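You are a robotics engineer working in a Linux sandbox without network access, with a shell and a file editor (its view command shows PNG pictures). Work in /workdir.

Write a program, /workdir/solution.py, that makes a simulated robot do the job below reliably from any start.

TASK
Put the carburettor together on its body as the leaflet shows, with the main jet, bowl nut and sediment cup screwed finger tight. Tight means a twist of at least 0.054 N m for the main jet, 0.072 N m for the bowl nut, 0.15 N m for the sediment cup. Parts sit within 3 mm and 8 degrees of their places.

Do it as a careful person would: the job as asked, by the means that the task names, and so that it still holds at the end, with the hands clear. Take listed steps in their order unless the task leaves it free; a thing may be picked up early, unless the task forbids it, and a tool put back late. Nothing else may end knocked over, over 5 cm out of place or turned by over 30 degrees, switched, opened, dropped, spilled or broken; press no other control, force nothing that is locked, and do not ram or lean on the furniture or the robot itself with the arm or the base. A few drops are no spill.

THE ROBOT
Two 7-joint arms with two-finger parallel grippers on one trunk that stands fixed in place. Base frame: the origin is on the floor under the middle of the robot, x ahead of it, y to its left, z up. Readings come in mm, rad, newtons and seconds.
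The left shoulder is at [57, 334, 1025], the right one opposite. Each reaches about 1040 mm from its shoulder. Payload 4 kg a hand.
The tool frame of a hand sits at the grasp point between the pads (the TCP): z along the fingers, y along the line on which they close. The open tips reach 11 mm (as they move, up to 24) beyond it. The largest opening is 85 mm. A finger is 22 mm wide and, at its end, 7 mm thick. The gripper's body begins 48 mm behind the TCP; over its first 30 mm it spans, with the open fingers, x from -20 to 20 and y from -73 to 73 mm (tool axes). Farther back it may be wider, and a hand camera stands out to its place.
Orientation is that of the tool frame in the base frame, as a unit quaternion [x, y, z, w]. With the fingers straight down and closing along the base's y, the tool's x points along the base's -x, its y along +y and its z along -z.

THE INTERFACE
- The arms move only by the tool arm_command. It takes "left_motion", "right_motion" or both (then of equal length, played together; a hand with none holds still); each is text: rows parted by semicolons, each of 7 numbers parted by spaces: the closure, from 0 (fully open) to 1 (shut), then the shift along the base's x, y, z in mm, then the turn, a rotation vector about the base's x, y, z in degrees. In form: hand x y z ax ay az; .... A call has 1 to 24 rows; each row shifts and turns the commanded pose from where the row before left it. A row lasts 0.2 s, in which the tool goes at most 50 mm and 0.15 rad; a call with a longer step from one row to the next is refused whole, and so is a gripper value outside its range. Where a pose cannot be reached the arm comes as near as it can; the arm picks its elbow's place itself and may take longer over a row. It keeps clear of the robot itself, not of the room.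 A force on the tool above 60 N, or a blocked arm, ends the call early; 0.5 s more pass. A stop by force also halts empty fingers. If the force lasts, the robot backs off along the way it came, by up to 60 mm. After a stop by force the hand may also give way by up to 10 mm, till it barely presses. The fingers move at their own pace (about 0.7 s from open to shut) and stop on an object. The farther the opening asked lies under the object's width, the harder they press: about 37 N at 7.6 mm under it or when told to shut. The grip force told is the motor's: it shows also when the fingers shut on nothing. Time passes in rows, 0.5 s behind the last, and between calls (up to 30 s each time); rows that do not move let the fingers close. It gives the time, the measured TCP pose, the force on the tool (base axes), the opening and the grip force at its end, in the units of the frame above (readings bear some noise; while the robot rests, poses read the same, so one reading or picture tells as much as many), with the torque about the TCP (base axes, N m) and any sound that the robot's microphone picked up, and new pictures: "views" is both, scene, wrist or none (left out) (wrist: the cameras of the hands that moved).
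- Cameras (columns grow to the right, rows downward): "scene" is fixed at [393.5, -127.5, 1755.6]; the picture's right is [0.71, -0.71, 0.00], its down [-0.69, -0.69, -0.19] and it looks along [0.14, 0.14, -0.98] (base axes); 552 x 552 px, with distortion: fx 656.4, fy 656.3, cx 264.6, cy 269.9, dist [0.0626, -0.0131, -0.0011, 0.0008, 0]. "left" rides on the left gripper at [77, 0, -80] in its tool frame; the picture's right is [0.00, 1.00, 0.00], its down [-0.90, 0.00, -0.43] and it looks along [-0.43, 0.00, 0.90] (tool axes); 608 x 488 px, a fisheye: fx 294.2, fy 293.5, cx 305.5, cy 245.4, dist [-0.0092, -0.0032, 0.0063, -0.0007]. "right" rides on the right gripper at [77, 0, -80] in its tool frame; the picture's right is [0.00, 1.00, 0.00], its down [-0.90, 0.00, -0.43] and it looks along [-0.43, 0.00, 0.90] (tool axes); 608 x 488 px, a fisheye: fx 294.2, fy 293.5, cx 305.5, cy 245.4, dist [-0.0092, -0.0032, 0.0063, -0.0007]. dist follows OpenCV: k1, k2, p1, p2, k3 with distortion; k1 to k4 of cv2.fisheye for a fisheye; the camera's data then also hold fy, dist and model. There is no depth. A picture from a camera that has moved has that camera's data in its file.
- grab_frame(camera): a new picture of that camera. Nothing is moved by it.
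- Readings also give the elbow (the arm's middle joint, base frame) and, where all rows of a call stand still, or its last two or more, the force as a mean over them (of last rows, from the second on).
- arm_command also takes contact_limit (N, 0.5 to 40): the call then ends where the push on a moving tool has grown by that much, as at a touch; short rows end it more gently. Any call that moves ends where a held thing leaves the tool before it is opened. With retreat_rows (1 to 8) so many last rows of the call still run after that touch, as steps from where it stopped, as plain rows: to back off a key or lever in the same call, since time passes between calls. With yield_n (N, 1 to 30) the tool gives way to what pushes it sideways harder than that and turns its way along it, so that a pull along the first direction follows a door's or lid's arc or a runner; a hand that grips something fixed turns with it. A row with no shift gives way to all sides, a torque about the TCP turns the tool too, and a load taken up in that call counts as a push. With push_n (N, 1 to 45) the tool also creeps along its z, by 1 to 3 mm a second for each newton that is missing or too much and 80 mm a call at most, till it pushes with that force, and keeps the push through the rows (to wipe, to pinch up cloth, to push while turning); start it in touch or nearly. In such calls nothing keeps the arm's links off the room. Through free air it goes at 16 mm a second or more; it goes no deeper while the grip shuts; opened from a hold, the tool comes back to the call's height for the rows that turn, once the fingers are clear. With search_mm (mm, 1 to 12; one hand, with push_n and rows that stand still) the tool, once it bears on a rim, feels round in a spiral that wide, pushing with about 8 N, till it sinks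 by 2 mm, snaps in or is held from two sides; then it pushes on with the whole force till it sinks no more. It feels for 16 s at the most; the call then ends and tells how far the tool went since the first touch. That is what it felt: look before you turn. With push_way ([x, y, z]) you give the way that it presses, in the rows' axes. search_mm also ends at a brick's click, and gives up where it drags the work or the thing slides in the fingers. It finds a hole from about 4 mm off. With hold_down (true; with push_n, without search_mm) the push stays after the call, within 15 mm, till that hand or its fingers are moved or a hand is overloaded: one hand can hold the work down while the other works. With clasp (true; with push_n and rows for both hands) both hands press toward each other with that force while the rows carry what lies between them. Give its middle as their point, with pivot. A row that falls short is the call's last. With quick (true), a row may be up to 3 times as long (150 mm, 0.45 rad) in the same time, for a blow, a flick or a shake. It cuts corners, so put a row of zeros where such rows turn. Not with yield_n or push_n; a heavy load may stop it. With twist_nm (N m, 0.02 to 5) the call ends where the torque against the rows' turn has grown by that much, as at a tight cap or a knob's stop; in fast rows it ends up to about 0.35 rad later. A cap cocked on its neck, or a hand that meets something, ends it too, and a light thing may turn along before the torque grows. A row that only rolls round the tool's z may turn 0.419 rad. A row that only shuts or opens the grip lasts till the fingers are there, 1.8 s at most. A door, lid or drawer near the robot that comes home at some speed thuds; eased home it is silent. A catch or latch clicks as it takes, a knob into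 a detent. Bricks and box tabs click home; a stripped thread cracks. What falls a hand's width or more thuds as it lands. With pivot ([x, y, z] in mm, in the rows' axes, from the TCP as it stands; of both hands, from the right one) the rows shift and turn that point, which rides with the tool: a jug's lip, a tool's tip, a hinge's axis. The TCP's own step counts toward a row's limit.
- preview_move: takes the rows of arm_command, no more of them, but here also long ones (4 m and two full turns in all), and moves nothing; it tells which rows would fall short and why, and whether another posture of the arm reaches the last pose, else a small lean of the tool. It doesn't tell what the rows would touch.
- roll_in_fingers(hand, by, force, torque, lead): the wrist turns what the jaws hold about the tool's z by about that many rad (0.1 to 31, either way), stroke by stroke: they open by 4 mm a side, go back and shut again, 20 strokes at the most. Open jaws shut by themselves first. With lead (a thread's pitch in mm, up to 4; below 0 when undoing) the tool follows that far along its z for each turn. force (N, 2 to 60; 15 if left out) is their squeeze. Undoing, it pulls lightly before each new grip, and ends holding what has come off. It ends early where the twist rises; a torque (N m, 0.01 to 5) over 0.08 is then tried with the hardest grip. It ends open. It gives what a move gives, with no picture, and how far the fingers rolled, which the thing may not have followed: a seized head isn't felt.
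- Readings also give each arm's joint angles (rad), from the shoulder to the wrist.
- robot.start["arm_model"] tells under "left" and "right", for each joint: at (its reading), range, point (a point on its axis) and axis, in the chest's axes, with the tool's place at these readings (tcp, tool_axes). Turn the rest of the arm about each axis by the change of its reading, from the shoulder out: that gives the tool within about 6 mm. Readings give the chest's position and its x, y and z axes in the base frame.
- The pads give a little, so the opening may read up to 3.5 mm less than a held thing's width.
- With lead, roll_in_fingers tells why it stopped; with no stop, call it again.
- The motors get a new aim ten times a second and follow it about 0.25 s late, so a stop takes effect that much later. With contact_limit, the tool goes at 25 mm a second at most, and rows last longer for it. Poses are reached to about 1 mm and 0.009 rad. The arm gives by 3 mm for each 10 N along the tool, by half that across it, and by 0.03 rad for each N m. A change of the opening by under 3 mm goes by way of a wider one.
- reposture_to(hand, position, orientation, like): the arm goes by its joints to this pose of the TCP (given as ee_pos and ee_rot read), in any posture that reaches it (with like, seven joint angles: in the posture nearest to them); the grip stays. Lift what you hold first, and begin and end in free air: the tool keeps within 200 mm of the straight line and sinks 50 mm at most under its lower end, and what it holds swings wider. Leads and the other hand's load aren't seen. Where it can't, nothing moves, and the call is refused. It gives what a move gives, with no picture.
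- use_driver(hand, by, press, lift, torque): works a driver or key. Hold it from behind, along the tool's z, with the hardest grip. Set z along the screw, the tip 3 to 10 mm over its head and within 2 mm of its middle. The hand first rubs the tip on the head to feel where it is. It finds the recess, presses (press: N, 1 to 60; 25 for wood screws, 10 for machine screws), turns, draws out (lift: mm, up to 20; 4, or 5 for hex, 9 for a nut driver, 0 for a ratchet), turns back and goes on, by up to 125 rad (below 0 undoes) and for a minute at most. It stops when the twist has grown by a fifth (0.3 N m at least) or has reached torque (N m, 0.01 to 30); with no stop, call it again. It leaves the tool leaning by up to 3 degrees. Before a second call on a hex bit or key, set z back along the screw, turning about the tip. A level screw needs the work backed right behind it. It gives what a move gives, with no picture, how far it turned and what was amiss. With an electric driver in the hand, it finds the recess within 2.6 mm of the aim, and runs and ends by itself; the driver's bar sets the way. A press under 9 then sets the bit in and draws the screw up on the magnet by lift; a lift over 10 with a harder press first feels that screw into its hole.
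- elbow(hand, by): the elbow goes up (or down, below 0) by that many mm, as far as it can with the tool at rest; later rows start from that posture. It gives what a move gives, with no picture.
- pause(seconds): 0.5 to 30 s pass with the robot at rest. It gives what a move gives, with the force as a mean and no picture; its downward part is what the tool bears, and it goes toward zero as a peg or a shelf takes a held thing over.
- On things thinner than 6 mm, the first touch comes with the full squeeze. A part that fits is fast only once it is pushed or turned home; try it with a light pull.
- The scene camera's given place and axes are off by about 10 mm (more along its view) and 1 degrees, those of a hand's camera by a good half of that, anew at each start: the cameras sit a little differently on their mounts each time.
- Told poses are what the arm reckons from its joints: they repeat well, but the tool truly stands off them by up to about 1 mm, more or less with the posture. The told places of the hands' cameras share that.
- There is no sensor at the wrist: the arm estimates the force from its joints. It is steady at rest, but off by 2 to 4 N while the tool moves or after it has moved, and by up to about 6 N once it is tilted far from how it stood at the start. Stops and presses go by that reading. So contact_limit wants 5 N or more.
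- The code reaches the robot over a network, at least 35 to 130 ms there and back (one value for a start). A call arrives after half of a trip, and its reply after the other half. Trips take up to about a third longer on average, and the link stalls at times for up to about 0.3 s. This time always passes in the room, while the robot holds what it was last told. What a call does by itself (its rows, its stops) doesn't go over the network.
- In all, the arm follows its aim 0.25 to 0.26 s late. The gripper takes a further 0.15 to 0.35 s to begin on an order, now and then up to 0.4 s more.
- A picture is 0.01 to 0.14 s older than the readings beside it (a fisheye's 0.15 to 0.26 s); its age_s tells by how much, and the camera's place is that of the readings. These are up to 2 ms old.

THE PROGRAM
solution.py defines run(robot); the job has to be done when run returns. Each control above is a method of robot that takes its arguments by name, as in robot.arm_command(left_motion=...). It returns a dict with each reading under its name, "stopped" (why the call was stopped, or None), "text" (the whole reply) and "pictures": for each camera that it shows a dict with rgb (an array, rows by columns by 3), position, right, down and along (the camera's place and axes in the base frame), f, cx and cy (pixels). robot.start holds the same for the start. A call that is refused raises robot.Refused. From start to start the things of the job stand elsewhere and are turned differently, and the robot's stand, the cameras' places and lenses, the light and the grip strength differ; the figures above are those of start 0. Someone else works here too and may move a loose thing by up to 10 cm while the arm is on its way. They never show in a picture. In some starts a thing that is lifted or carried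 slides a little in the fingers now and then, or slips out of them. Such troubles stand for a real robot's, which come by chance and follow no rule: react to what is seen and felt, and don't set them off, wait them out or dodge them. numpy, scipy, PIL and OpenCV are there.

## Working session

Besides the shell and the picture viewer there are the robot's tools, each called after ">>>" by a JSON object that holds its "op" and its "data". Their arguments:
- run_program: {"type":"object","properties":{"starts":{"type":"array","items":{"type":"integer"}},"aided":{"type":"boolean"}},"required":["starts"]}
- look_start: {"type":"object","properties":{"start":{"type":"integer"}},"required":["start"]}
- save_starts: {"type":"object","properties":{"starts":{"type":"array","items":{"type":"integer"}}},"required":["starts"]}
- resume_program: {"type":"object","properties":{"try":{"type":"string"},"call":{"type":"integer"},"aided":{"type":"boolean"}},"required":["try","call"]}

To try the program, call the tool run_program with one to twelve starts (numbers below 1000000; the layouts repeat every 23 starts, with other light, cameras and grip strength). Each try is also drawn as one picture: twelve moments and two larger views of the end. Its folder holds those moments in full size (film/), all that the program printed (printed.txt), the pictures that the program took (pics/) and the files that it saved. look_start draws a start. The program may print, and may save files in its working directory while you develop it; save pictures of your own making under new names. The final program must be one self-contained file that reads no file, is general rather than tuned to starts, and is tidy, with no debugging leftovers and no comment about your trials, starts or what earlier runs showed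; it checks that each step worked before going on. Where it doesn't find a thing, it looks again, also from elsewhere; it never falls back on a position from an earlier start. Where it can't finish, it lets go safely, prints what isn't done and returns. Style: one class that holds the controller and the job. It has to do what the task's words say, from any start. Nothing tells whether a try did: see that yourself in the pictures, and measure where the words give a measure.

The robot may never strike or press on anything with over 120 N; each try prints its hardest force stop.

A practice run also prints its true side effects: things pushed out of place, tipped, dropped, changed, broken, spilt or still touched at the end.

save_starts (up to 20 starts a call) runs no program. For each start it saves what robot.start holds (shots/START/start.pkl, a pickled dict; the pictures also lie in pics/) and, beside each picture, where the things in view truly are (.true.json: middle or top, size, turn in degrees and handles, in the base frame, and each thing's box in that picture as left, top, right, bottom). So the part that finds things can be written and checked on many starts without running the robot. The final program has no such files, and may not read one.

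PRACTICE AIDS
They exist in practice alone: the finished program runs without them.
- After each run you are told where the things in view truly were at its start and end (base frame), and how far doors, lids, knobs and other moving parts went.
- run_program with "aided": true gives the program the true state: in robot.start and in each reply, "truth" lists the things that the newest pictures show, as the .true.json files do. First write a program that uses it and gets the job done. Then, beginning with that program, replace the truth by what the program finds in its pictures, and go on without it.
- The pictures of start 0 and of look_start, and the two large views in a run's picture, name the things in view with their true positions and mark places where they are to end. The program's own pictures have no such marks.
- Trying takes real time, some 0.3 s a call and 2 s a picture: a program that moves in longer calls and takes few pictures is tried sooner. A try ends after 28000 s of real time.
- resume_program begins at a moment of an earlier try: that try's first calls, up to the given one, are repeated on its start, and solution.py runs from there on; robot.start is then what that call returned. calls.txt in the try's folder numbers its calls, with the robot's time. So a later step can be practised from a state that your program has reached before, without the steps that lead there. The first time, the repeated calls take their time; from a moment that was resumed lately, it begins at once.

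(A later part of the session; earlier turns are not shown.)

```bash
cd /workdir && cat src/a_geometry.py src/b_models.py src/c_vision.py
```

```text
"""Puts a float carburettor together with the right hand and its camera.

Every thing on the table is a model of simple prisms. The models are found in the pictures by
their edges and colours, and they also tell where the hand has room. Lengths are in mm and
angles in degrees. A model's z axis points up as it sits in the finished carburettor.
"""
from itertools import product
from types import SimpleNamespace as Record

import cv2
import numpy as np
from scipy.spatial import KDTree
from scipy.spatial.distance import cdist
from scipy.spatial.transform import Rotation

X, Y, Z = np.eye(3)
# Materials. ANY is for solids that only stand for the room something takes.
BRASS, STEEL, CAST, CREAM, BLACK, RED, GREEN, BLUE, MESH, PAINT, WOOD, PAPER, ANY = range(13)


def changed(record, **fields):
    return Record(**{**vars(record), **fields})


def unit(vectors):
    return vectors / (np.linalg.norm(vectors, axis=-1, keepdims=True) + 1e-12)


def wrap(angle):
    return (angle + 180) % 360 - 180


def bearing(vector):
    return np.degrees(np.arctan2(vector[1], vector[0]))


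def turn(degrees):
    """The matrix of a rotation vector."""
    return Rotation.from_rotvec(degrees, degrees=True).as_matrix()


def turn_between(start, end):
    return Rotation.from_matrix(end @ start.T).as_rotvec(degrees=True)


def tilt(thing):
    """The angle between a thing's z axis and the upright."""
    return np.degrees(np.arccos(thing.axes[2, 2].clip(-1, 1)))


def hand_axes(heading, lean):
    """Tool axes: the camera is on the heading's side, and the fingers lean toward it."""
    return turn(heading * Z) @ turn(-lean * Y) @ np.diag([1., -1., -1.])


def heading_and_lean(axes):
    """The inverse of hand_axes."""
    forward = unit(np.cross(Z, axes[:, 1]))
    return bearing(forward), np.degrees(np.arctan2(forward @ axes[:, 2], -axes[2, 2]))


def grid(*spans, step):
    """Offsets that reach so far to both sides along each axis."""
    ticks = [np.arange(-(span // step), span // step + 1) * step for span in spans]
    return np.stack(np.meshgrid(*ticks), -1).reshape(-1, len(spans))


def between(sides, point):
    left, right, front, back = sides
    return left < point[0] < right and front < point[1] < back


def solid(foot, head, low, high, material, bore=0., middle=(0, 0)):
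    """The solid between two level convex outlines, with an upright round bore at its middle."""
    return Record(material=material, bore=bore, middle=np.array(middle, float), weight=float(material != ANY),
                  bottom=np.c_[foot, np.full(len(foot), low)],
                  top=np.c_[head, np.full(len(head), high)])


def circle(radius, at=(0, 0), sides=36):
    angles = (np.arange(sides) + .5) * 2 * np.pi / sides
    return radius * np.c_[np.cos(angles), np.sin(angles)] + at


def oblong(left, right, front, back):
    return np.array([[left, front], [right, front], [right, back], [left, back]], float)


def disc(radius, low, high, material, at=(0, 0), bore=0., top_radius=None):
    return solid(circle(radius, at), circle(top_radius or radius, at), low, high, material, bore, at)


def hexagon(across, low, high, material, bore=0.):
    outline = circle(across / np.sqrt(3), sides=6)
    return solid(outline, outline, low, high, material, bore)


def block(left, right, front, back, low, high, material):
    outline = oblong(left, right, front, back)
    return solid(outline, outline, low, high, material, middle=outline.mean(0))


def telling(piece, weight):
    """A solid whose edges count for more than their length, since they tell the most."""
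    piece.weight = weight
    return piece


def model(*solids, step=.7, axes=np.eye(3)):
    """Samples of the solids' edges and faces, and the planes that bound each solid, turned to the axes."""
    edges, faces, hulls = [], [], []

    def shares(length):
        count = max(1, round(length / step))
        return (np.arange(count)[:, None] + .5) / count

    def add_edge(start, end, one, other):
        length = np.linalg.norm(end - start)
        along = shares(length)
        weight = length / len(along) * piece.weight
        edges.extend([*point, *(end - start) / length, *one, *other, weight]
                     for point in start + along * (end - start))

    def add_face(a, b, c, d, normal, material):
        width = np.linalg.norm(b - a + c - d) / 2
        height = np.linalg.norm(d - a + c - b) / 2
        u, v = shares(width / 2), shares(height / 2)[:, None]
        points = ((1 - v) * (a + u * (b - a)) + v * (d + u * (c - d))).reshape(-1, 3)
        faces.extend([*point, *normal, material, width * height / len(points)] for point in points)

    for piece in solids:
        bottom, top, sides = piece.bottom, piece.top, len(piece.top)
        normals = unit(np.cross(np.roll(bottom, -1, 0) - bottom, top - bottom))
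        if piece.bore < .6 * np.linalg.norm(top[0, :2] - piece.middle):
            reaches = np.r_[(normals * top).sum(1), top[0, 2], -bottom[0, 2]]
            hulls.append((np.vstack([normals, Z, -Z]) @ axes.T, reaches))
        for i in range(sides):
            add_face(bottom[i - 1], bottom[i], top[i], top[i - 1], normals[i - 1], piece.material)
            add_edge(bottom[i], top[i], normals[i - 1], normals[i])
        for rim, facing in (top, Z), (bottom, -Z):
            centre = np.r_[piece.middle, rim[0, 2]]
            inner = centre + piece.bore * unit(rim - centre)
            for i in range(sides):
                add_edge(rim[i - 1], rim[i], normals[i - 1], facing)
                add_face(rim[i - 1], rim[i], inner[i], inner[i - 1], facing, piece.material)
            mouth = np.c_[circle(piece.bore, piece.middle), np.full(36, rim[0, 2])]
            for i in range(36 if piece.bore else 0):
                add_edge(mouth[i - 1], mouth[i], facing, unit(centre - mouth[i]))
    edges, faces = np.array(edges), np.array(faces)
    edges[:, :12] = edges[:, :12] @ np.kron(np.eye(4), axes.T)
    faces[:, :6] = faces[:, :6] @ np.kron(np.eye(2), axes.T)
    points = np.vstack([edges[:, :3], faces[:, :3]])
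    points = points[np.unique((points / step).round(), axis=0, return_index=True)[1]]
    return Record(edges=edges, faces=faces, hulls=hulls, points=points, radius=np.linalg.norm(points, axis=1).max())


def placed(shape, origin, axes=np.eye(3)):
    return Record(shape=shape, origin=np.array(origin, float), axes=axes)


def resting(shape, point, level, axes):
    """The shape with these axes, over the point and down on the level."""
    return placed(shape, [*point[:2], level - (shape.edges[:, :3] @ axes[2]).min()], axes)


def in_world(thing, points):
    return np.asarray(points) @ thing.axes.T + thing.origin


def in_thing(thing, points):
    return (np.asarray(points) - thing.origin) @ thing.axes


def sunk(thing, others):
    """The share of a thing that lies well inside the others."""
    points = in_world(thing, thing.shape.points[::3])
    inside = np.zeros(len(points), bool)
    for other in others:
        for normals, reaches in other.shape.hulls:
            inside |= (in_thing(other, points) @ normals.T < reaches - 1.5).all(1)
    return inside.mean()


def grip_on(thing, tcp, axes):
    """The thing as it lies in the axes of a hand at this pose."""
    return placed(thing.shape, (thing.origin - tcp) @ axes, axes.T @ thing.axes)


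def endwise(grip):
    """Whether a thing is held by its ends."""
    return abs(grip.axes[1, 2]) > .7


def carried(grip, tcp, axes):
    return placed(grip.shape, tcp + axes @ grip.origin, axes @ grip.axes)


def holding(grip, origin, axes):
    """The pose of the hand that holds a thing at this origin and with these axes."""
    axes = axes @ grip.axes.T
    return origin - axes @ grip.origin, axes


def paced(steps, pace):
    """The same way in rows of at most pace mm and 8 degrees that set off and end gently."""
    effort = np.maximum(np.linalg.norm(steps[:, :3], axis=1) / pace,
                        np.linalg.norm(steps[:, 3:], axis=1) / 8) + 1e-6
    rows = np.r_[.4, np.ones(int(effort.sum()) + 1), .4]
    marks = np.r_[0, np.cumsum(rows)] * effort.sum() / rows.sum()
    sums = np.vstack([np.zeros(6), np.cumsum(steps, 0)])
    way = [np.interp(marks, np.r_[0, np.cumsum(effort)], column) for column in sums.T]
    return np.diff(np.transpose(way), axis=0)


SEAT, BOSS = (0, -15.5), (68, 0)
BODY = model(
    block(-59.3, 94.3, -44.3, 47.3, 0, 6, PAINT),
    *[disc(4.6, 6, 7, STEEL, (x, y)) for x in (-50, 85) for y in (-35, 38)],
    block(-35, 35, 33.4, 38.6, 6, 52.5, PAINT),
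    block(-29, 29, -33, 33, 12, 47, ANY),
    block(30, 55, -7, 7, 41, 54, ANY),
    disc(32, 54.3, 60, CAST),
    disc(26.4, 60, 66, CAST, bore=24),
    disc(6.9, 60, 79, CAST),
    disc(6.9, 79, 80, CAST, bore=3.25, top_radius=6),
    disc(5.2, 60, 65, BRASS, SEAT, bore=3),
    block(-8.8, -5.5, -23.1, -16, 60, 83, CAST),
    block(5.5, 8.8, -23.1, -16, 60, 83, CAST),
    disc(14.9, 41, 60, CAST, BOSS),
    disc(9, 60, 68, CAST, BOSS, bore=6.35),
    block(65, 71, -35, -15, 45, 51, ANY),
    step=1.5)
PLATE = model(block(-59.3, 94.3, -44.3, 47.3, 0, 6, PAINT), step=4)
LEAFLET = model(solid(oblong(-210, 210, 0, 193), oblong(-210, 210, 134, 136), 0, 265, PAPER, middle=(0, 135)), step=5)
FLOAT_OUTLINE = np.array([turn(angle * Z)[:2, 0] * 22.8 for angle in np.linspace(61, 299, 25)])
# The loose things, the most telling first.
SHAPES = {
    'jet board': model(block(-85, 85, -55, 55, 0, 12, WOOD), block(-24, -16, 14, 38, 12, 20, WOOD),
                       block(56, 64, 8.5, 43.5, 12, 20, WOOD), disc(2, 12, 20, WOOD, (20, 26)),
                       *[disc(radius, 11.9, 12.1, BLACK, (x, -28))
                         for x, radius in ((-60, 3.5), (-20, 3.3), (20, 3), (60, 6.2))], step=1.5),
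    'float bowl': model(disc(29.2, -14.9, 13.3, BRASS), disc(29.2, 13.3, 14.6, BRASS, top_radius=28),
                        disc(27, -15, -14.9, BRASS), telling(disc(2.8, 14.6, 14.7, BRASS), 9), step=1),
    'seal board': model(block(-42, 42, -42, 42, 0, 10, WOOD), block(-20, -12, -34, 34, 10, 18, WOOD),
                        block(12, 20, -34, 34, 10, 18, WOOD), step=1.5),
    'notched rest': model(block(-16, 16, -16, 16, 0, 4.6, WOOD), block(-6, 6, -6, 6, 4.6, 13.8, WOOD)),
    'float': model(solid(FLOAT_OUTLINE, FLOAT_OUTLINE, -7.8, 7.8, CREAM, bore=7.7),
                   telling(block(11, 23.2, -4.8, 4.8, 1.3, 2.2, STEEL), 5), step=1),
    'bowl seal': model(disc(29.6, -.4, .4, BLACK, bore=26.7), disc(29, -1, 1, ANY, bore=27), step=1),
    'cup seal': model(disc(13.5, -.8, 1, GREEN, bore=9.9)),
    'fibre washer': model(disc(7.8, -.6, 1, RED, bore=3.1)),
    'hinge pin': model(disc(1.4, -12.9, 12.9, STEEL), *[telling(disc(1.4, z, z + .1, STEEL), 3) for z in (-13, 12.9)],
                       axes=turn(90 * X)),
    'sediment cup': model(disc(12.9, -16.5, 7, CAST), disc(12.9, 7, 9, CAST, top_radius=11.8),
                          hexagon(15.4, 9, 16.5, CAST)),
    'main jet': model(disc(2.6, -14, -9, BRASS), hexagon(11.7, -9, 1, BRASS), disc(2.3, 1, 13.8, BRASS)),
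    'fuel strainer': model(disc(5.9, -11, -9, BLUE), disc(5.9, -9, -1, MESH), disc(5.9, -1, 1, BLUE),
                           disc(5.9, 1, 9, MESH), disc(5.9, 9, 11, BLUE)),
    'bowl nut': model(hexagon(14, -5.5, 5.5, STEEL, bore=2.7)),
    'emulsion tube': model(disc(2.4, -10, -9.4, BRASS, top_radius=2.9), disc(2.9, -9.4, 9.4, BRASS),
                           disc(2.9, 9.4, 10, BRASS, top_radius=2.4)),
    'float needle': model(disc(1.1, -10, -8, RED, top_radius=2.7), disc(2.7, -8, 9.7, STEEL))}
# The turn about z after which a thing that is not round looks the same again.
PERIODS = {'jet board': 360, 'seal board': 180, 'notched rest': 90, 'float': 360, 'hinge pin': 180,
           'sediment cup': 60, 'main jet': 60, 'bowl nut': 60}
# By how much the parts may have fallen over; by less than 60 they lean on something.
FALLS = {'float bowl': (180, 90, 20), 'float': (180, -90, 20), 'bowl seal': (12, 35, 58), 'sediment cup': (180, 90, 45),
         'main jet': (107, 90, 45), 'fuel strainer': (90, 45), 'bowl nut': (90, 45), 'emulsion tube': (90, 40),
         'float needle': (180, 90, 40), 'fibre washer': (90, 20), 'cup seal': (90, 15, 33)}
# The thin parts are laid out on holders, where they are looked for first.
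HOLDERS = {'bowl seal': ('seal board', (0, 0, 19)), 'cup seal': ('jet board', (60, 26, 21)),
           'fibre washer': ('jet board', (-20, 26, 21)), 'hinge pin': ('notched rest', (0, 0, 15))}


def part(seat, sign, proof, width, tips, entry, rest=0, floor=0, give=2.5, squeeze=0, play=8, ahead=0, aside=0,
         ways=range(0, 360, 10), leeway=3, turns=(0,), within=.4, sag=.3, reversible=False, keyed=False, pitch=0, twist=0):
    """How a part is held and put in. Heights are those of its middle, in the body's axes.

    seat: where it ends. sign, proof: the merits from which pictures show it loose, and in its seat.
    width, squeeze: its width in the grip and the opening asked. play: the opening more to let it go.
    ways: headings to take it from.
    tips: the fingertips' height on it. ahead, aside: its place between the pads.
    entry: just clear of what it goes into. rest: where it comes to bear.
    floor: for a part that is let fall, the lowest that the fingertips may go instead.
    give: how far short of that it may stop. within: how exactly it is brought over its seat.
    sag: how far it may tilt as it is gripped.
    leeway: how much more than it must the hand may lean as it puts the part in. turns: its headings then.
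    reversible: it is the same from both ends. keyed: its x axis must end toward the body's front.
    pitch, twist: of its thread, and when it is tight.
    """
    slipped = max(width - 3.5, squeeze + .7)
    return Record(**locals())


FLATS = range(30, 360, 60)
RINGS = 'bowl seal', 'fibre washer', 'cup seal'
# The parts in the leaflet's order.
PARTS = {
    'emulsion tube': part((0, 0, 64), .2, .11, 5.9, tips=2, entry=90, floor=82, play=4, within=.25, reversible=True),
    'main jet': part((0, 0, 89), .19, None, 12, tips=-4.5, entry=94, rest=92, give=1.3, ways=FLATS, pitch=.8, twist=.054),
    'float needle': part((*SEAT, 64), .16, .16, 5.5, tips=4.5, entry=78.2, floor=83.7, give=1.3, play=4, ahead=4, within=.2),
    'float': part((0, 0, 74), .26, .38, 46, tips=-4, entry=98, rest=74, squeeze=38, leeway=10, keyed=True,
                  ways=[way + off for way in (0, 180) for off in range(-44, 45, 11)]),
    'hinge pin': part((0, -19.7, 79), .15, .15, 26, tips=-4, entry=84.5, rest=79, give=3.6, ahead=5, ways=(0, 180),
                      sag=1.5, keyed=True),
    'bowl seal': part((0, 0, 61), .33, .44, 4.5, tips=-3.2, entry=86, floor=83, squeeze=3, play=4, aside=26.95, leeway=20, sag=3),
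    'float bowl': part((0, 0, 77), .24, .32, 58.5, tips=-5, entry=98, rest=77, squeeze=50, leeway=10),
    'fibre washer': part((0, 0, 93), .3, .38, 16, tips=-2.5, entry=104, rest=95.5, give=5.5, squeeze=10, leeway=60, sag=1.5,
                         turns=(0, 45, -45, 90, -90), reversible=True),
< truncated lines 310-366 >
...   """A hand picture with its edge and colour maps, both relative to the table's grey."""
    rgb = cv2.GaussianBlur(picture['rgb'].astype(np.float32), (0, 0), .7) + 4
    pixels = rgb[20:330:4, 90:520:4].reshape(-1, 3)
    pixels = pixels[(pixels[:, 1] > 50) & (pixels[:, 1] < 210)]
    tints = np.log(pixels[:, [0, 2]] / pixels[:, 1:2])
    tint = np.zeros(2)
    for spread in .25, .15, .1, .06:
        distance = np.linalg.norm(tints - tint, axis=1)
        plain = distance <= max(spread, np.percentile(distance, 5))
        tint = np.median(tints[plain], axis=0)
    rgb /= np.median(pixels[plain], axis=0)
    across, down = (cv2.Sobel(rgb, -1, *order) / 8 for order in ((1, 0), (0, 1)))
    red, green, blue = np.log(rgb).transpose(2, 0, 1)
    low, high = hand_boxes(gap)
    boxes = [np.r_[side * np.eye(3), -side * np.eye(3)] for side in (np.ones(3), np.array([1, -1, 1]))]
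    hand = Record(hulls=[(planes, np.r_[b, -a] + .6) for planes in boxes for a, b in zip(low[:4], high[:4])],
                  radius=110)
    return Record(
        slopes=np.dstack([(a * b).mean(2) for a, b in ((across, across), (across, down), (down, down))]),
        colours=np.dstack([red - green, blue - green, green]),
        told=Rotation.from_matrix(np.transpose([picture[k] for k in ('right', 'down', 'along')])).as_matrix(),
        focal=np.array([picture['f'], picture['fy']]), centre=np.array([picture['cx'], picture['cy']]),
        distortion=np.r_[picture['dist'][::-1], 1], hand=placed(hand, tcp, axes), covers=[])


def mounted(view, mount):
    """The view from a camera that sits at mount: its place from the TCP and its turn, in told axes."""
    return changed(view, eye=view.hand.origin + view.told @ mount[:3], facing=view.told @ turn(mount[3:]))


def from_hand(view, things):
    """The view in the axes of the hand that took it, with the things that then stood around."""
    hand, *covers = (grip_on(thing, view.hand.origin, view.hand.axes) for thing in (view.hand, *things))
    return changed(view, eye=in_thing(view.hand, view.eye), facing=view.hand.axes.T @ view.facing,
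                   hand=hand, covers=covers)


def project(view, points):
    local = (points - view.eye) @ view.facing
    aside = np.hypot(local[..., :1], local[..., 1:2]) + 1e-9
    angle = np.minimum(np.arctan2(aside, local[..., 2:]), 1.3)
    return local[..., :2] / aside * angle * np.polyval(view.distortion, angle ** 2) * view.focal + view.centre


def rays(view, pixels):
    plane = (pixels - view.centre) / view.focal
    bent = np.linalg.norm(plane, axis=1, keepdims=True) + 1e-9
    angle = bent / np.polyval(view.distortion, bent ** 2)
    return np.c_[plane / bent * np.sin(angle), np.cos(angle)] @ view.facing.T


def sample(image, pixels):
    """The image's values at an array of pixels with two leading axes."""
    return cv2.remap(image, pixels.astype(np.float32), None, cv2.INTER_LINEAR, borderMode=cv2.BORDER_REPLICATE)


def hidden(eye, points, things):
    """Which points lie behind or in one of the things, as seen from the eye."""
    behind = np.zeros(len(points), bool)
    for thing in things:
        start = in_thing(thing, points)
        way = in_thing(thing, eye) - start
        nearest = start + way * (-(start * way).sum(1) / (way * way).sum(1)).clip(0, 1)[:, None]
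        near = ~behind & ((nearest * nearest).sum(1) < thing.shape.radius ** 2)
        start, way = start[near], way[near]
        for normals, reaches in thing.shape.hulls if len(way) else ():
            rate = way @ normals.T + 1e-9
            crossing = (reaches - .15 - start @ normals.T) / rate
            behind[near] |= np.where(rate < 0, crossing, 0).max(1).clip(0) < np.where(rate > 0, crossing, 1).min(1)
    return behind


def in_sight(view, points, things):
    """Which points the picture shows, neither behind the hand nor behind one of the things."""
    pixels = project(view, points)
    inside = (np.linalg.norm((pixels - view.centre) / view.focal, axis=1) < 1) & (abs(pixels - MIDDLE) < MIDDLE - 6).all(1)
    return inside & ~hidden(view.eye, points, [view.hand, *view.covers, *things])


def shown(thing, view, others, count):
    """Evenly spread samples of the edges and of the faces that the view shows of a thing."""
    eye = in_thing(thing, view.eye)
    edges, faces = thing.shape.edges, thing.shape.faces
    sight = unit(eye - edges[:, :3])
    one, other = (edges[:, 6:9] * sight).sum(1), (edges[:, 9:12] * sight).sum(1)
    sharp = (edges[:, 6:9] * edges[:, 9:12]).sum(1) < .9
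    drawn = (one * other < 0) | sharp & (one + other > 0)
    lengths = drawn * edges[:, 12] * np.linalg.norm(np.cross(sight, edges[:, 3:6]), axis=1)
    areas = faces[:, 7] * (faces[:, 3:6] * unit(eye - faces[:, :3])).sum(1).clip(0) * (faces[:, 6] != ANY)
    materials = faces[:, 6].astype(int)
    areas /= np.sqrt(np.bincount(materials, areas) + .01 * areas.sum())[materials]
    kept = []
    for samples, weights in (edges, lengths), (faces, areas):
        sums = np.cumsum(weights)
        samples = samples[np.searchsorted(sums, (np.arange(count) + .5) / count * sums[-1])]
        kept.append(samples[in_sight(view, in_world(thing, samples[:, :3]), [thing, *others])])
    return kept


def edge_normals(thing, view, edges):
    """Where edge samples lie in the picture, and the directions across them."""
    pixels = project(view, in_world(thing, edges[:, :3]))
    along = unit(project(view, in_world(thing, edges[:, :3] + .05 * edges[:, 3:6])) - pixels)
    return pixels, along[:, ::-1] * [1, -1]


def edge_slopes(view, pixels, normals):
    """The picture's slope across and along edges with these normals."""
    xx, xy, yy = np.moveaxis(sample(view.slopes, pixels), -1, 0)
    x, y = normals.T
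    across = xx * x * x + 2 * xy * x * y + yy * y * y
    return np.sqrt(across.clip(0)), np.sqrt((xx + yy - across).clip(0))


def colour_match(colours, materials):
    """From 1 for the colour of each material down to -1 for another; the table's own grey tells nothing."""
    def like(known):
        return 1 / (1 + (((colours - known[..., :3]) / known[..., 3:]) ** 2).sum(-1) ** 2 / 40)
    not_wood = 1 - .7 * like(COLOURS[WOOD]) * (materials == BRASS)
    return like(COLOURS[materials]) * not_wood * (2 - like(TABLE_COLOUR)) - 1


def cleared(view, things):
    """The view without the edges that these things account for."""
    known = np.zeros(view.slopes.shape[:2], np.uint8)
    for thing in things:
        pixels = project(view, in_world(thing, shown(thing, view, things, 900)[0][:, :3])).round().astype(int)
        known[pixels[:, 1], pixels[:, 0]] = 1
    known = cv2.dilate(known, cv2.getStructuringElement(cv2.MORPH_ELLIPSE, (7, 7)))
    return changed(view, slopes=view.slopes * (1 - known[..., None]))


def scores(thing, views, others=(), shifts=np.zeros((1, 3)), count=90):
    """How well the thing's edges and colours agree with the views, at each of the shifts."""
    total, weights = np.zeros((2, len(shifts))), 1e-9
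    for view in views:
        edges, faces = shown(thing, view, others, count)
        if min(len(edges), len(faces)) < count / 8:
            continue
        pixels = project(view, in_world(thing, edges[:, :3]) + shifts[:, None])
        across, along = edge_slopes(view, pixels, edge_normals(thing, view, edges)[1])
        colours = sample(view.colours, project(view, in_world(thing, faces[:, :3]) + shifts[:, None]))
        weight = len(edges) / np.linalg.norm(view.eye - thing.origin) ** 2
        total[0] += weight * (across / (across + FAINT) - along / (along + FAINT)).mean(1)
        total[1] += weight * COLOUR_WEIGHT * colour_match(colours, faces[:, 6].astype(int)).mean(1)
        weights += weight * (.85 + .15 * count / len(edges))
    return total / weights


def matches(thing, view, others, reach, count):
    """For the thing's edge samples, the edges in the picture within reach pixels."""
    edges = shown(thing, view, others, count)[0]
    if len(edges) < 5:
        return []
    pixels, normals = edge_normals(thing, view, edges)
    offsets = np.arange(-reach - .5, reach + .6, .5)
    across, along = edge_slopes(view, pixels + offsets[:, None, None] * normals, normals)
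    before, here, after = across[:-3], across[1:-2], across[2:-1]
    merit = (across / (across + FAINT) - along / (along + FAINT))[1:-2] * (here > before) * (here >= after)
    best = (merit / (1 + (offsets[1:-2, None] / reach) ** 2)).argmax(0)
    column = np.arange(len(edges))
    left, top, right = (across[np.clip(best + k, 0, len(offsets) - 1), column] for k in (-1, 1, 3))
    offset = offsets[best + 1] + (.5 * (right - left) / (2 * top - left - right + 1e-9)).clip(-.5, .5)
    return [Record(view=view, points=edges[:, :3], normals=normals,
                   pixels=pixels + offset[:, None] * normals, weights=merit[best, column].clip(0))]


def shifted(thing, change, frame=np.eye(3)):
    """The thing after a shift and a turn that are given in the frame's axes."""
    return placed(thing.shape, thing.origin + frame @ change[:3], turn(frame @ change[3:6]) @ thing.axes)


def solve(residuals, weights, slack, spread, change=None):
    """The change of some values, each within about its slack, that best cancels the residuals."""
    change = np.zeros(len(slack)) if change is None else change
    free = np.diag(slack)[np.flatnonzero(slack)]
    scaled = np.linalg.lstsq(free.T, change, rcond=None)[0]
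    for _ in range(4):
        misses = residuals(scaled @ free)
        rates = np.array([residuals(scaled @ free + 1e-4 * row) - misses for row in free]) * 1e4
        trust = weights / (1 + (misses / spread) ** 2)
        scaled -= np.linalg.solve((rates * trust) @ rates.T + np.eye(len(free)), rates @ (trust * misses) + scaled)
    return scaled @ free


def misses(thing, found, mount=None):
    """By how many pixels the thing's edges miss those that were found."""
    return np.concatenate([
        ((project(m.view if mount is None else mounted(m.view, mount), in_world(thing, m.points)) - m.pixels)
         * m.normals).sum(1) for m in found])


def refine(thing, views, others, slack, reaches=(4, 2.5, 1.5), count=250, frame=np.eye(3)):
    """The thing shifted and turned, within the six slacks, so that its edges fit the views."""
    change = np.zeros(6)
    for reach in reaches:
        found = [m for view in views for m in matches(shifted(thing, change, frame), view, others, reach, count)]
        if found:
            change = solve(lambda x: misses(shifted(thing, x, frame), found),
                           np.concatenate([m.weights for m in found]), slack, reach / 3, change)
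    return shifted(thing, change, frame)


def merit(thing, views, others=(), shifts=np.zeros((1, 3)), count=200):
    return scores(thing, views, others, shifts, count).sum(0)


def search(starts, views, others, span, keep=3):
    """The merit of the best fit to the views, and that fit, from starts shifted level by up to span."""
    scale = max(view.focal[0] / np.linalg.norm(view.eye - starts[0].origin) for view in views)
    step = np.clip(2.2 / scale, span / 10, span / 3)
    shifts = grid(span, span, 0, step=step)
    options = []
    for thing in starts:
        merits = merit(thing, views, others, shifts, 60)
        options.append((merits.max(), placed(thing.shape, thing.origin + shifts[merits.argmax()], thing.axes)))
    reaches = np.geomspace(max(4, 2 * step * scale), 1.5, 4)
    fits = []
    for _, thing in sorted(options, key=lambda option: -option[0])[:keep]:
        askew = round(tilt(thing)) % 90 > 0
        fit = refine(thing, views, others, [step, step, .1 + askew, 8 * askew, 8 * askew, 8], reaches, 150)
        fits.append((merit(fit, views, others)[0] - DOUBT * (int(tilt(thing) > 1) + askew), fit))
    return best_of(fits)


def best_of(options):
    return max(options, key=lambda option: option[0])


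def spots(shape, views, height, others, count):
    """The likeliest places, at this height, for a thing of this shape's colours and size."""
    areas = np.bincount(shape.faces[:, 6].astype(int), shape.faces[:, 7], ANY + 1)[:ANY]
    size = np.sqrt(areas.sum() / 6)
    width = max(.35 * size, .8 * np.linalg.norm(shape.points[:, :2], axis=1).min())
    found = []
    for view in views:
        blur = max(2.5, width * view.focal[0] / (view.eye[2] - height))
        evidence = np.max([colour_match(view.colours, m) for m in np.flatnonzero(areas > .1 * areas.sum())], 0)
        evidence = (evidence + .7).clip(0, 1.2)
        if size < 30:
            slopes = view.slopes * (evidence / (view.slopes[..., 0] + view.slopes[..., 2] + 2 * FAINT ** 2))[..., None]
            xx, xy, yy = cv2.GaussianBlur(slopes, (0, 0), blur, borderType=cv2.BORDER_CONSTANT).transpose(2, 0, 1)
            evidence = xx + yy - np.hypot(xx - yy, 2 * xy)
        else:
            evidence = cv2.GaussianBlur(evidence, (0, 0), blur, borderType=cv2.BORDER_CONSTANT)
        rows, columns = np.nonzero((evidence == cv2.dilate(evidence, np.ones((7, 7)))) & (evidence > .03))
        sights = rays(view, np.c_[columns, rows])
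        points = view.eye + sights * ((height - view.eye[2]) / np.minimum(sights[:, 2:], -.01))
        free = in_sight(view, points - 12 * sights, others) & (sights[:, 2] < -.45)
        free &= ~hidden(view.eye, points + 15 * sights, [other for other in others if other.shape is LEAFLET])
        found += zip(evidence[rows, columns][free], points[free])
    if not found:
        return []
    strengths, points = map(np.array, zip(*sorted(found, key=lambda spot: -spot[0])[:2000]))
    strengths /= np.sqrt(1 + sum(in_sight(view, points + 10 * Z, others) for view in views))
    near = cdist(points, points) < 6 + size / 3
    best = []
    while len(best) < count and strengths.any():
        group = near[(near @ strengths).argmax()] * strengths
        best.append(group @ points / group.sum())
        strengths = strengths * (np.linalg.norm(points - best[-1], axis=1) > 8 + size / 2) * (group == 0)
    return best


def calibrate(body, views, mount, rise=20):
    """The body's place, at most about rise higher or lower, and the camera's mount, from views of the body."""
    found = []
    for view in views:
        view = [mounted(view, mount)]
        shifts = grid(16, 16, 0, step=1.)
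        own = placed(BODY, body.origin + shifts[merit(body, view, (), shifts).argmax()], body.axes)
        own = refine(own, view, (), [5, 5, 10, 1, 1, 3], (5, 3, 2), 600)
        found += matches(own, view[0], (), 2, 600)
    slack = [20, 20, rise, 0, 0, 5, 6, 6, 6, 1, 1, 1]
    change = None
    for spread in 10, 3, 1, .5, .5:
        change = solve(lambda x: misses(shifted(body, x), found, mount + x[6:]),
                       np.concatenate([m.weights for m in found]), slack, spread, change)
        if spread <= 1:
            found = [m for view in views
                     for m in matches(shifted(body, change), mounted(view, mount + change[6:]), (), 2, 1200)]
    return shifted(body, change), mount + change[6:]
```

```bash
cd /workdir && sed -n 92,150p src/b_models.py; sed -n 1,12p src/c_vision.py; cat src/d_head.py src/f_finding.py
```

```text
    'hinge pin': part((0, -19.7, 79), .15, .15, 26, tips=-4, entry=84.5, rest=79, give=3.6, ahead=5, ways=(0, 180),
                      sag=1.5, keyed=True),
    'bowl seal': part((0, 0, 61), .33, .44, 4.5, tips=-3.2, entry=86, floor=83, squeeze=3, play=4, aside=26.95, leeway=20, sag=3),
    'float bowl': part((0, 0, 77), .24, .32, 58.5, tips=-5, entry=98, rest=77, squeeze=50, leeway=10),
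    'fibre washer': part((0, 0, 93), .3, .38, 16, tips=-2.5, entry=104, rest=95.5, give=5.5, squeeze=10, leeway=60, sag=1.5,
                         turns=(0, 45, -45, 90, -90), reversible=True),
    'bowl nut': part((0, 0, 100), .23, None, 14, tips=-3, entry=108.5, rest=104.5, give=2, ways=FLATS, reversible=True,
                     pitch=.8, twist=.072),
    'fuel strainer': part((*BOSS, 71), .22, .26, 12, tips=2, entry=79, rest=71, leeway=8, reversible=True),
    'cup seal': part((*BOSS, 61), .35, .35, 27, tips=-3, entry=69, floor=60.7, squeeze=23, play=4, leeway=20, sag=1.5,
                     reversible=True),
    'sediment cup': part((*BOSS, 78.8), .2, None, 25.8, tips=-6.5, entry=98.5, rest=82.5, give=1.3, pitch=1.25, twist=.15)}


def fingertip(gap):
    """How far the fingertips reach beyond the TCP at this opening."""
    return np.sqrt(57.15 ** 2 - (gap / 2 - 5.4) ** 2) - 32.95


def hand_boxes(gap):
    """The low and high corners of boxes that enclose the +y half of the hand, in tool axes."""
    inner, tip = gap / 2, fingertip(gap)
    boxes = np.array([[-11, inner, tip - 38, 11, inner + 7.5, tip],
                      [-9, inner, tip - 45, 9, inner + 14, tip - 9],
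                      [-15, inner, -60, 15, inner + 33, tip - 41],
                      [-20, 0, -80, 20, 73, -42],
                      [-42, 0, -140, 42, 50, -78],
                      [0, 0, -125, 105, 30, -65],
                      [-50, 0, -360, 50, 50, -140]])
    return boxes[:, :3], boxes[:, 3:]


# How much more room each of these boxes is given than the fingers' ends.
MARGINS = np.array([0, 0, 2, 4, 4, 4, 4])


def reach_of_hand(way, gap):
    """How far the hand reaches beyond the TCP in a direction, given in tool axes."""
    low, high = hand_boxes(gap)
    low[:, 1] = -high[:, 1]
    return (np.maximum(low * way, high * way).sum(1) + MARGINS).max()


# For each material: log(red / green), log(blue / green) and log(green), then the spread of each.
COLOURS = np.array([[.15, -.55, -.2, .09, .2, .6],
                    [.02, -.03, -.1, .06, .08, .8],
                    [.01, -.03, -.1, .03, .04, .6],
                    [.02, -.12, .5, .04, .06, .35],
                    [.0, -.03, -1.1, .13, .18, .4],
                    [.62, -.2, -.35, .2, .13, .4],
                    [-.35, -.38, -.1, .18, .12, .4],
                    [-.27, .38, -.35, .15, .16, .65],
                    [-.1, .14, -.05, .13, .17, .55],
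                    [-.21, .21, -.35, .07, .06, .45],
                    [.17, -.31, .25, .045, .07, .4],
                    [.01, -.03, .55, .05, .06, .25]], np.float32)
TABLE_COLOUR = np.array([0, 0, -.22, .04, .05, .17], np.float32)
FAINT, COLOUR_WEIGHT, DOUBT = .025, .2, .02
MIDDLE = np.array([304, 244])


def new_view(picture, tcp, axes, gap):
    """A hand picture with its edge and colour maps, both relative to the table's grey."""
    rgb = cv2.GaussianBlur(picture['rgb'].astype(np.float32), (0, 0), .7) + 4
    pixels = rgb[20:330:4, 90:520:4].reshape(-1, 3)
    pixels = pixels[(pixels[:, 1] > 50) & (pixels[:, 1] < 210)]
    tints = np.log(pixels[:, [0, 2]] / pixels[:, 1:2])
    tint = np.zeros(2)
    for spread in .25, .15, .1, .06:
        distance = np.linalg.norm(tints - tint, axis=1)
        plain = distance <= max(spread, np.percentile(distance, 5))


LEAST_RADIUS, MOST_AZIMUTH, EASY_ROLL, MOST_ROLL = 262, 75, 160, 173
CAMERA = np.array([77, 0, -80])
PARKED = np.array([200, 70, 175])
# Ways from pose to pose: so far drawn in, so far raised, and whether the hand is set upright.
DETOURS = [(inward, upward, upright) for inward, upward in (
    (0, 0), (0, 40), (0, 80), (70, 40), (70, 100), (140, 100), (70, 200), (140, 300)) for upright in (0, 1)]
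# Where a part may lie, on the body and on the table it is screwed to: the height, the sides in the
# body's axes, and how many spots are tried there. Then places from which to look the table over.
TABLE = -471, 506, -199, 282
SEARCH_LEVELS = (95, (-35, 35, -35, 35), 1), (65, (-35, 85, -35, 35), 2), (10, np.add(TABLE, [-10, 10, -20, 0]), 8)
STATIONS = [(330, 110), (337, -60), (207, -60), (17, -100), (-173, -60), (-303, -60), (-300, 110)]
MORE_STATIONS = [(-420, 20), (450, 20), (-110, -150), (140, -150), (-200, 200), (230, 200)]
# Merits from which a fit is worth a closer look, is believed, and is beyond doubt.
POSSIBLE, LIKELY, SURE = .12, .2, .36
PLAY, HOVER, TRIES, QUARTER_COST = 11, 22, 5, 70
# Where, in the body's axes, a part is tried if it does not go in at once.
FEELS = np.array([[0, 0, 0], [0, -.6, 0], [0, .6, 0], [0, 0, 0], [.6, 0, 0], [-.6, 0, 0], [0, -1.2, 0], [0, 1.2, 0]])
LEANS = *range(-35, -10, 5), *range(-10, 11, 2), *range(15, 66, 5)


class Mishap(Exception):
    """Something went wrong that another try may mend."""


class Lost(Exception):
    """A part is nowhere to be seen."""


class Assembly:
    """The robot's controller and the job."""

    def __init__(self, robot):
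        self.robot = robot
        self.state = {}
        self.note(robot.start)
        arm = robot.start['arm_model']['right']
        joints = np.array(arm['point'])
        self.shoulder = np.r_[joints[0, :2], joints[1, 2]] + robot.start['chest position']
        self.links = np.linalg.norm(joints[[3, 5]] - joints[[1, 3]], axis=1)
        self.hand_length = np.linalg.norm(arm['tcp'] - joints[5])
        self.closure = 0.
        self.table = 740.
        self.mount = None
        self.things = {}
        self.failures = []
        self.handled = set()
        self.held = self.grip = self.first_grip = None
        self.glimpses = []

    # ---- finding things ----

    def picture(self):
        self.note(self.robot.pause(seconds=.5))
        picture = self.robot.grab_frame(camera='right')['pictures']['right']
        view = new_view(picture, self.tcp, self.axes, self.gap)
        if self.mount is None:
            self.mount = np.r_[(picture['position'] - self.tcp) @ view.told, 0, 0, 0]
        return mounted(view, self.mount)

    def look(self, target, *wish, **options):
        self.travel(*self.viewpoint(target, *wish, **options))
        return self.picture()

    def look_over(self, station, roll=0):
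        return self.look(in_world(self.things['body'], [*station, 0]), roll, 10, 150)

    def spot_body(self, views):
        """The merit of the body's best fit to the views, and that fit."""
        attitudes = [turn(way * Z) for way in range(0, 360, 15)]
        return best_of([(0, None)] + [
            search([placed(BODY, point - axes @ [17, 0, 6], axes) for axes in attitudes], views, [], 50, 5)
            for point in spots(PLATE, views, self.table + 6, [], 4)])

    def fit_leaflet(self, starts, views, span, ways=(-4, -2, 0, 2, 4)):
        starts = [resting(LEAFLET, start.origin, self.table, turn(way * Z) @ start.axes)
                  for start in starts for way in ways]
        self.things['leaflet'] = search(starts, views, [self.things['body']], span, 4)[1]

    def find_body(self):
        """Finds the body and the leaflet behind it from high above; returns the views that show them."""
        height = self.table + 320
        self.move(np.r_[self.tcp[:2], max(self.tcp[2], height)])
        for azimuth, lean in (5, 20), (-35, 20), (45, 20), (20, 35), (-20, 35), (0, 0):
            self.travel(*self.cartesian(330, azimuth, height, 0, lean))
            worth, body = self.spot_body([self.picture()])
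            if worth > LIKELY:
                away = (body.origin - self.shoulder)[:2]
                self.travel(*self.cartesian(np.linalg.norm(away) - 250, bearing(away), height, 0, 25))
                views = [self.picture()]
                worth, body = self.spot_body(views)
            if worth > LIKELY:
                self.things = {'body': body}
                starts = [shifted(body, np.r_[x, 95, 0, 0, 0, 0], body.axes) for x in range(-180, 181, 60)]
                self.fit_leaflet(starts, views, 60, [0])
                self.fit_leaflet([self.things['leaflet']], views, 15)
                return views
        raise Mishap('the body is not to be seen')

    def survey(self):
        """Learns where the camera sits on the hand, how high the body stands and where all things are."""
        overview = self.find_body()
        middle = in_world(self.things['body'], [17, 0, 55])
        views = [self.look(middle, roll, lean, 85, aside) for roll, lean, aside in (
            (0, 10, 0), (-75, 30, 45), (-150, -10, -20), (0, -20, -55), (75, 30, -45), (150, -10, 20))]
        body, mount = self.things['body'], self.mount
        for _ in range(3):
            body, mount = calibrate(body, views, mount)
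        if merit(body, [mounted(view, mount) for view in views])[0] < LIKELY:
            raise Mishap('the body does not look as it should')
        self.things['body'], self.mount = body, mount
        for _ in range(TRIES):
            rise = self.touch([0, -5, 80])
            body.origin[2] += rise
            if abs(rise) < 2.5:
                break
        else:
            raise Mishap('the top of the post is not to be felt')
        self.table = body.origin[2]
        self.fit_leaflet([self.things['leaflet']], [mounted(view, mount) for view in overview + views], 20)
        self.open_to(85)
        views += [self.look_over(station) for station in STATIONS]
        self.things['body'], self.mount = calibrate(body, views, mount, rise=0)
        views = [mounted(view, self.mount) for view in views]
        self.fit_leaflet([self.things['leaflet']], views, 10)
        for bar in LIKELY, POSSIBLE:
            for name in SHAPES:
                if name not in self.things:
                    self.guess(name, views, bar)

    def touch(self, point):
        """Feels with the shut fingers how far a surface is over a point in the body's axes."""
        body = self.things['body']
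        axes = hand_axes(bearing(body.axes[:, 1]), self.least_lean(np.add(point, [0, 9, 20])))
        tcp = in_world(body, point) - axes @ [-9, 0, fingertip(0)]
        self.open_to(0)
        self.reach(tcp + 20 * Z, axes)
        self.move(tcp + 8 * Z, axes)
        self.feel_to(tcp - 5 * Z, axes)
        self.note(self.robot.pause(seconds=.5))
        rise = self.tcp[2] - tcp[2]
        self.move(tcp + 25 * Z)
        return rise

    def levels(self, name, point, reach):
        """The heights of the table and of what else could bear a part near the point."""
        heights = [self.table]
        for other in self.others(name) if name in PARTS else ():
            faces = other.shape.faces
            faces = faces[(faces[:, 3:6] @ other.axes[2] > .95) & (faces[:, 6] != ANY)]
            tops = in_world(other, faces[:, :3])
            near = np.linalg.norm(tops[:, :2] - point[:2], axis=1) < reach
            for height in np.unique(tops[near, 2].round(1)):
                if faces[near & (abs(tops[:, 2] - height) < .5), 7].sum() > 50:
                    heights.append(height)
        return heights

    def fit(self, name, point, views, span):
        """The merit of the best fit of a thing near the point, in any way it can rest, and that fit."""
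        shape, others = SHAPES[name], self.others(name)
        views = sorted(views, key=lambda view: np.linalg.norm(view.eye - point)
                       + 500 * (not in_sight(view, point[None] + 10 * Z, others)[0]))[:3]
        fits = []
        holder = self.things.get(HOLDERS[name][0]) if name in HOLDERS else None
        if holder is not None and np.linalg.norm(in_thing(holder, point) - HOLDERS[name][1]) < span:
            home = in_world(holder, HOLDERS[name][1])
            fits.append(search([placed(shape, home, holder.axes @ turn(way * Z)) for way in (0, 90)], views, others, 4))
            if fits[0][0] > max(LIKELY, PARTS[name].sign):
                return fits[0]
        views = [cleared(view, others) for view in views]
        levels = self.levels(name, point, min(shape.radius, 20) + span / 2)
        spacing = 10 if np.linalg.norm(views[0].eye - point) < 200 else 20
        props = self.obstacles(name)
        props = props[np.linalg.norm(props - point, axis=1) < shape.radius + span]
        for fall in 0, *FALLS.get(name, ()):
            leaning = 0 < fall < 60
            if fall % 180 and (best_of(fits)[0] > SURE or leaning and not len(props)):
                continue
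            starts = [resting(shape, point, level, turn(way * Z) @ turn(fall * Y)) for level in levels
                      for way in range(0, 360 if fall % 180 else PERIODS.get(name, 1), spacing)]
            worth, thing = search(starts, views, others, span, 5)
            afloat = leaning and KDTree(props).query(in_world(thing, shape.points))[0].min() > 2.5
            unlikely = fall == 180 and name not in self.handled
            beyond = not between(TABLE, in_thing(self.things['body'], thing.origin))
            fits.append((worth - afloat - beyond - 2 * sunk(thing, others) - 4 * DOUBT * unlikely, thing))
        if name not in PARTS:
            starts = [shifted(fits[0][1], np.r_[0, 0, 0, (half + way) * Z]) for half in (0, 180) for way in range(-12, 13, 4)]
            worth, thing = search(starts, views, others, 15, 5)
            fits.append((worth - 2 * sunk(thing, others), thing))
        return best_of(fits)

    def guesses(self, name, views, wrong=(), on_body=False):
        """Merits and fits of where the views may show a thing, the likeliest first, but for wrong places."""
        shape, others = SHAPES[name], self.others(name)
        plain = [cleared(view, others) for view in views]
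        points = []
        if name in HOLDERS and HOLDERS[name][0] in self.things:
            home = in_world(self.things[HOLDERS[name][0]], HOLDERS[name][1])
            worth, thing = self.fit(name, home, views, 12)
            if worth > POSSIBLE and all(np.linalg.norm(thing.origin - other) > 6 for other in wrong):
                return [(worth, thing)]
        for height, sides, count in SEARCH_LEVELS[0 if on_body else -1:]:
            points += [point for point in spots(shape, plain, self.table + height, others, 20)
                       if between(sides, in_thing(self.things['body'], point))
                       and all(np.linalg.norm(point - other) > 12 for other in wrong)][:count]
        fits = []
        for point in points:
            fits.append(self.fit(name, point, views, max(12, .4 * shape.radius)))
            if fits[-1][0] > SURE + .2 * (name not in PARTS):
                return fits[-1:]
        return [(worth, thing) for worth, thing in sorted(fits, key=lambda fit: -fit[0])
                if worth > POSSIBLE and all(np.linalg.norm(thing.origin - other) > 6 for other in wrong)]

    def guess(self, name, views, bar=LIKELY):
        """Notes a thing at the likeliest place that the views show, if its merit there is over the bar."""
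        for worth, thing in self.guesses(name, views)[:1]:
            if worth > bar:
                self.things[name] = thing

    def look_closely(self, name, guess):
        """Looks at a guess from two sides; returns the merit of the part's best fit there, that fit and the views."""
        roll = self.polar(self.tcp, self.axes)[3]
        views = [self.look(guess.origin, side * np.copysign(40, roll), -5, 70, name=name) for side in (1, -1)]
        if name in HOLDERS:
            self.refit(HOLDERS[name][0], views)
        fits, others = [self.fit(name, guess.origin, views, 10)], self.others(name)
        for start in guess, fits[0][1]:
            askew = refine(start, views, others, [2, 2, 2, 6, 6, 6])
            askew.origin[2] = max(askew.origin[2], resting(askew.shape, askew.origin, self.table, askew.axes).origin[2])
            fits.append((merit(askew, views, others)[0] - 4 * DOUBT - 2 * sunk(askew, others), askew))
        return *best_of(fits), views

    def refit(self, name, views):
        """Brings a holder up to date, or looks for it anew if the views do not show it where it was."""
        worth, thing = search([self.things[name]], views, self.others(name), 4) if name in self.things else (0, None)
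        if worth > SURE:
            self.things[name] = thing
        else:
            self.guess(name, views)

    def sightings(self, name, last):
        """Searches for a part, from where it was last seen outward; yields what each close look shows.

        It yields None once it has looked at the whole table, and then looks at it from the side.
        """
        stations, views, wrong = MORE_STATIONS + STATIONS, [], []
        if last:
            near = in_thing(self.things['body'], last.origin)[:2]
            stations = [near] + sorted(stations, key=lambda station: np.linalg.norm(station - near))
            *sighting, views = self.look_closely(name, last)
            wrong.append(last.origin)
            yield sighting
        for roll in 0, 120:
            for station in stations:
                views = views[-2:] + [self.look_over(station, roll)]
                if name in HOLDERS and HOLDERS[name][0] not in self.things:
                    self.guess(HOLDERS[name][0], views)
                for _, guess in self.guesses(name, views, wrong, on_body=True)[:2]:
                    *sighting, close = self.look_closely(name, guess)
                    views += close
                    wrong.append(guess.origin)
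                    yield sighting
            yield None

    def locate(self, name):
        """Finds a part. A faint likeness far off, or where picks have failed, counts only if nothing is better."""
        self.open_to(max(self.gap, 60))
        last, sign, likenesses = self.things.pop(name, None), PARTS[name].sign, []
        for sighting in self.sightings(name, last):
            if sighting and sighting[0] > sign:
                worth, thing = sighting
                far = last is not None and np.linalg.norm((thing.origin - last.origin)[:2]) > 120
                failed = sum(np.linalg.norm(thing.origin - place) < 8 for place, _ in self.failures)
                likenesses.append((worth - .1 * far - .05 * max(0, failed - 1), thing))
            if likenesses and (sighting is None or best_of(likenesses)[0] > sign):
                self.things[name] = best_of(likenesses)[1]
                return
        raise Lost('it is not to be found')
```

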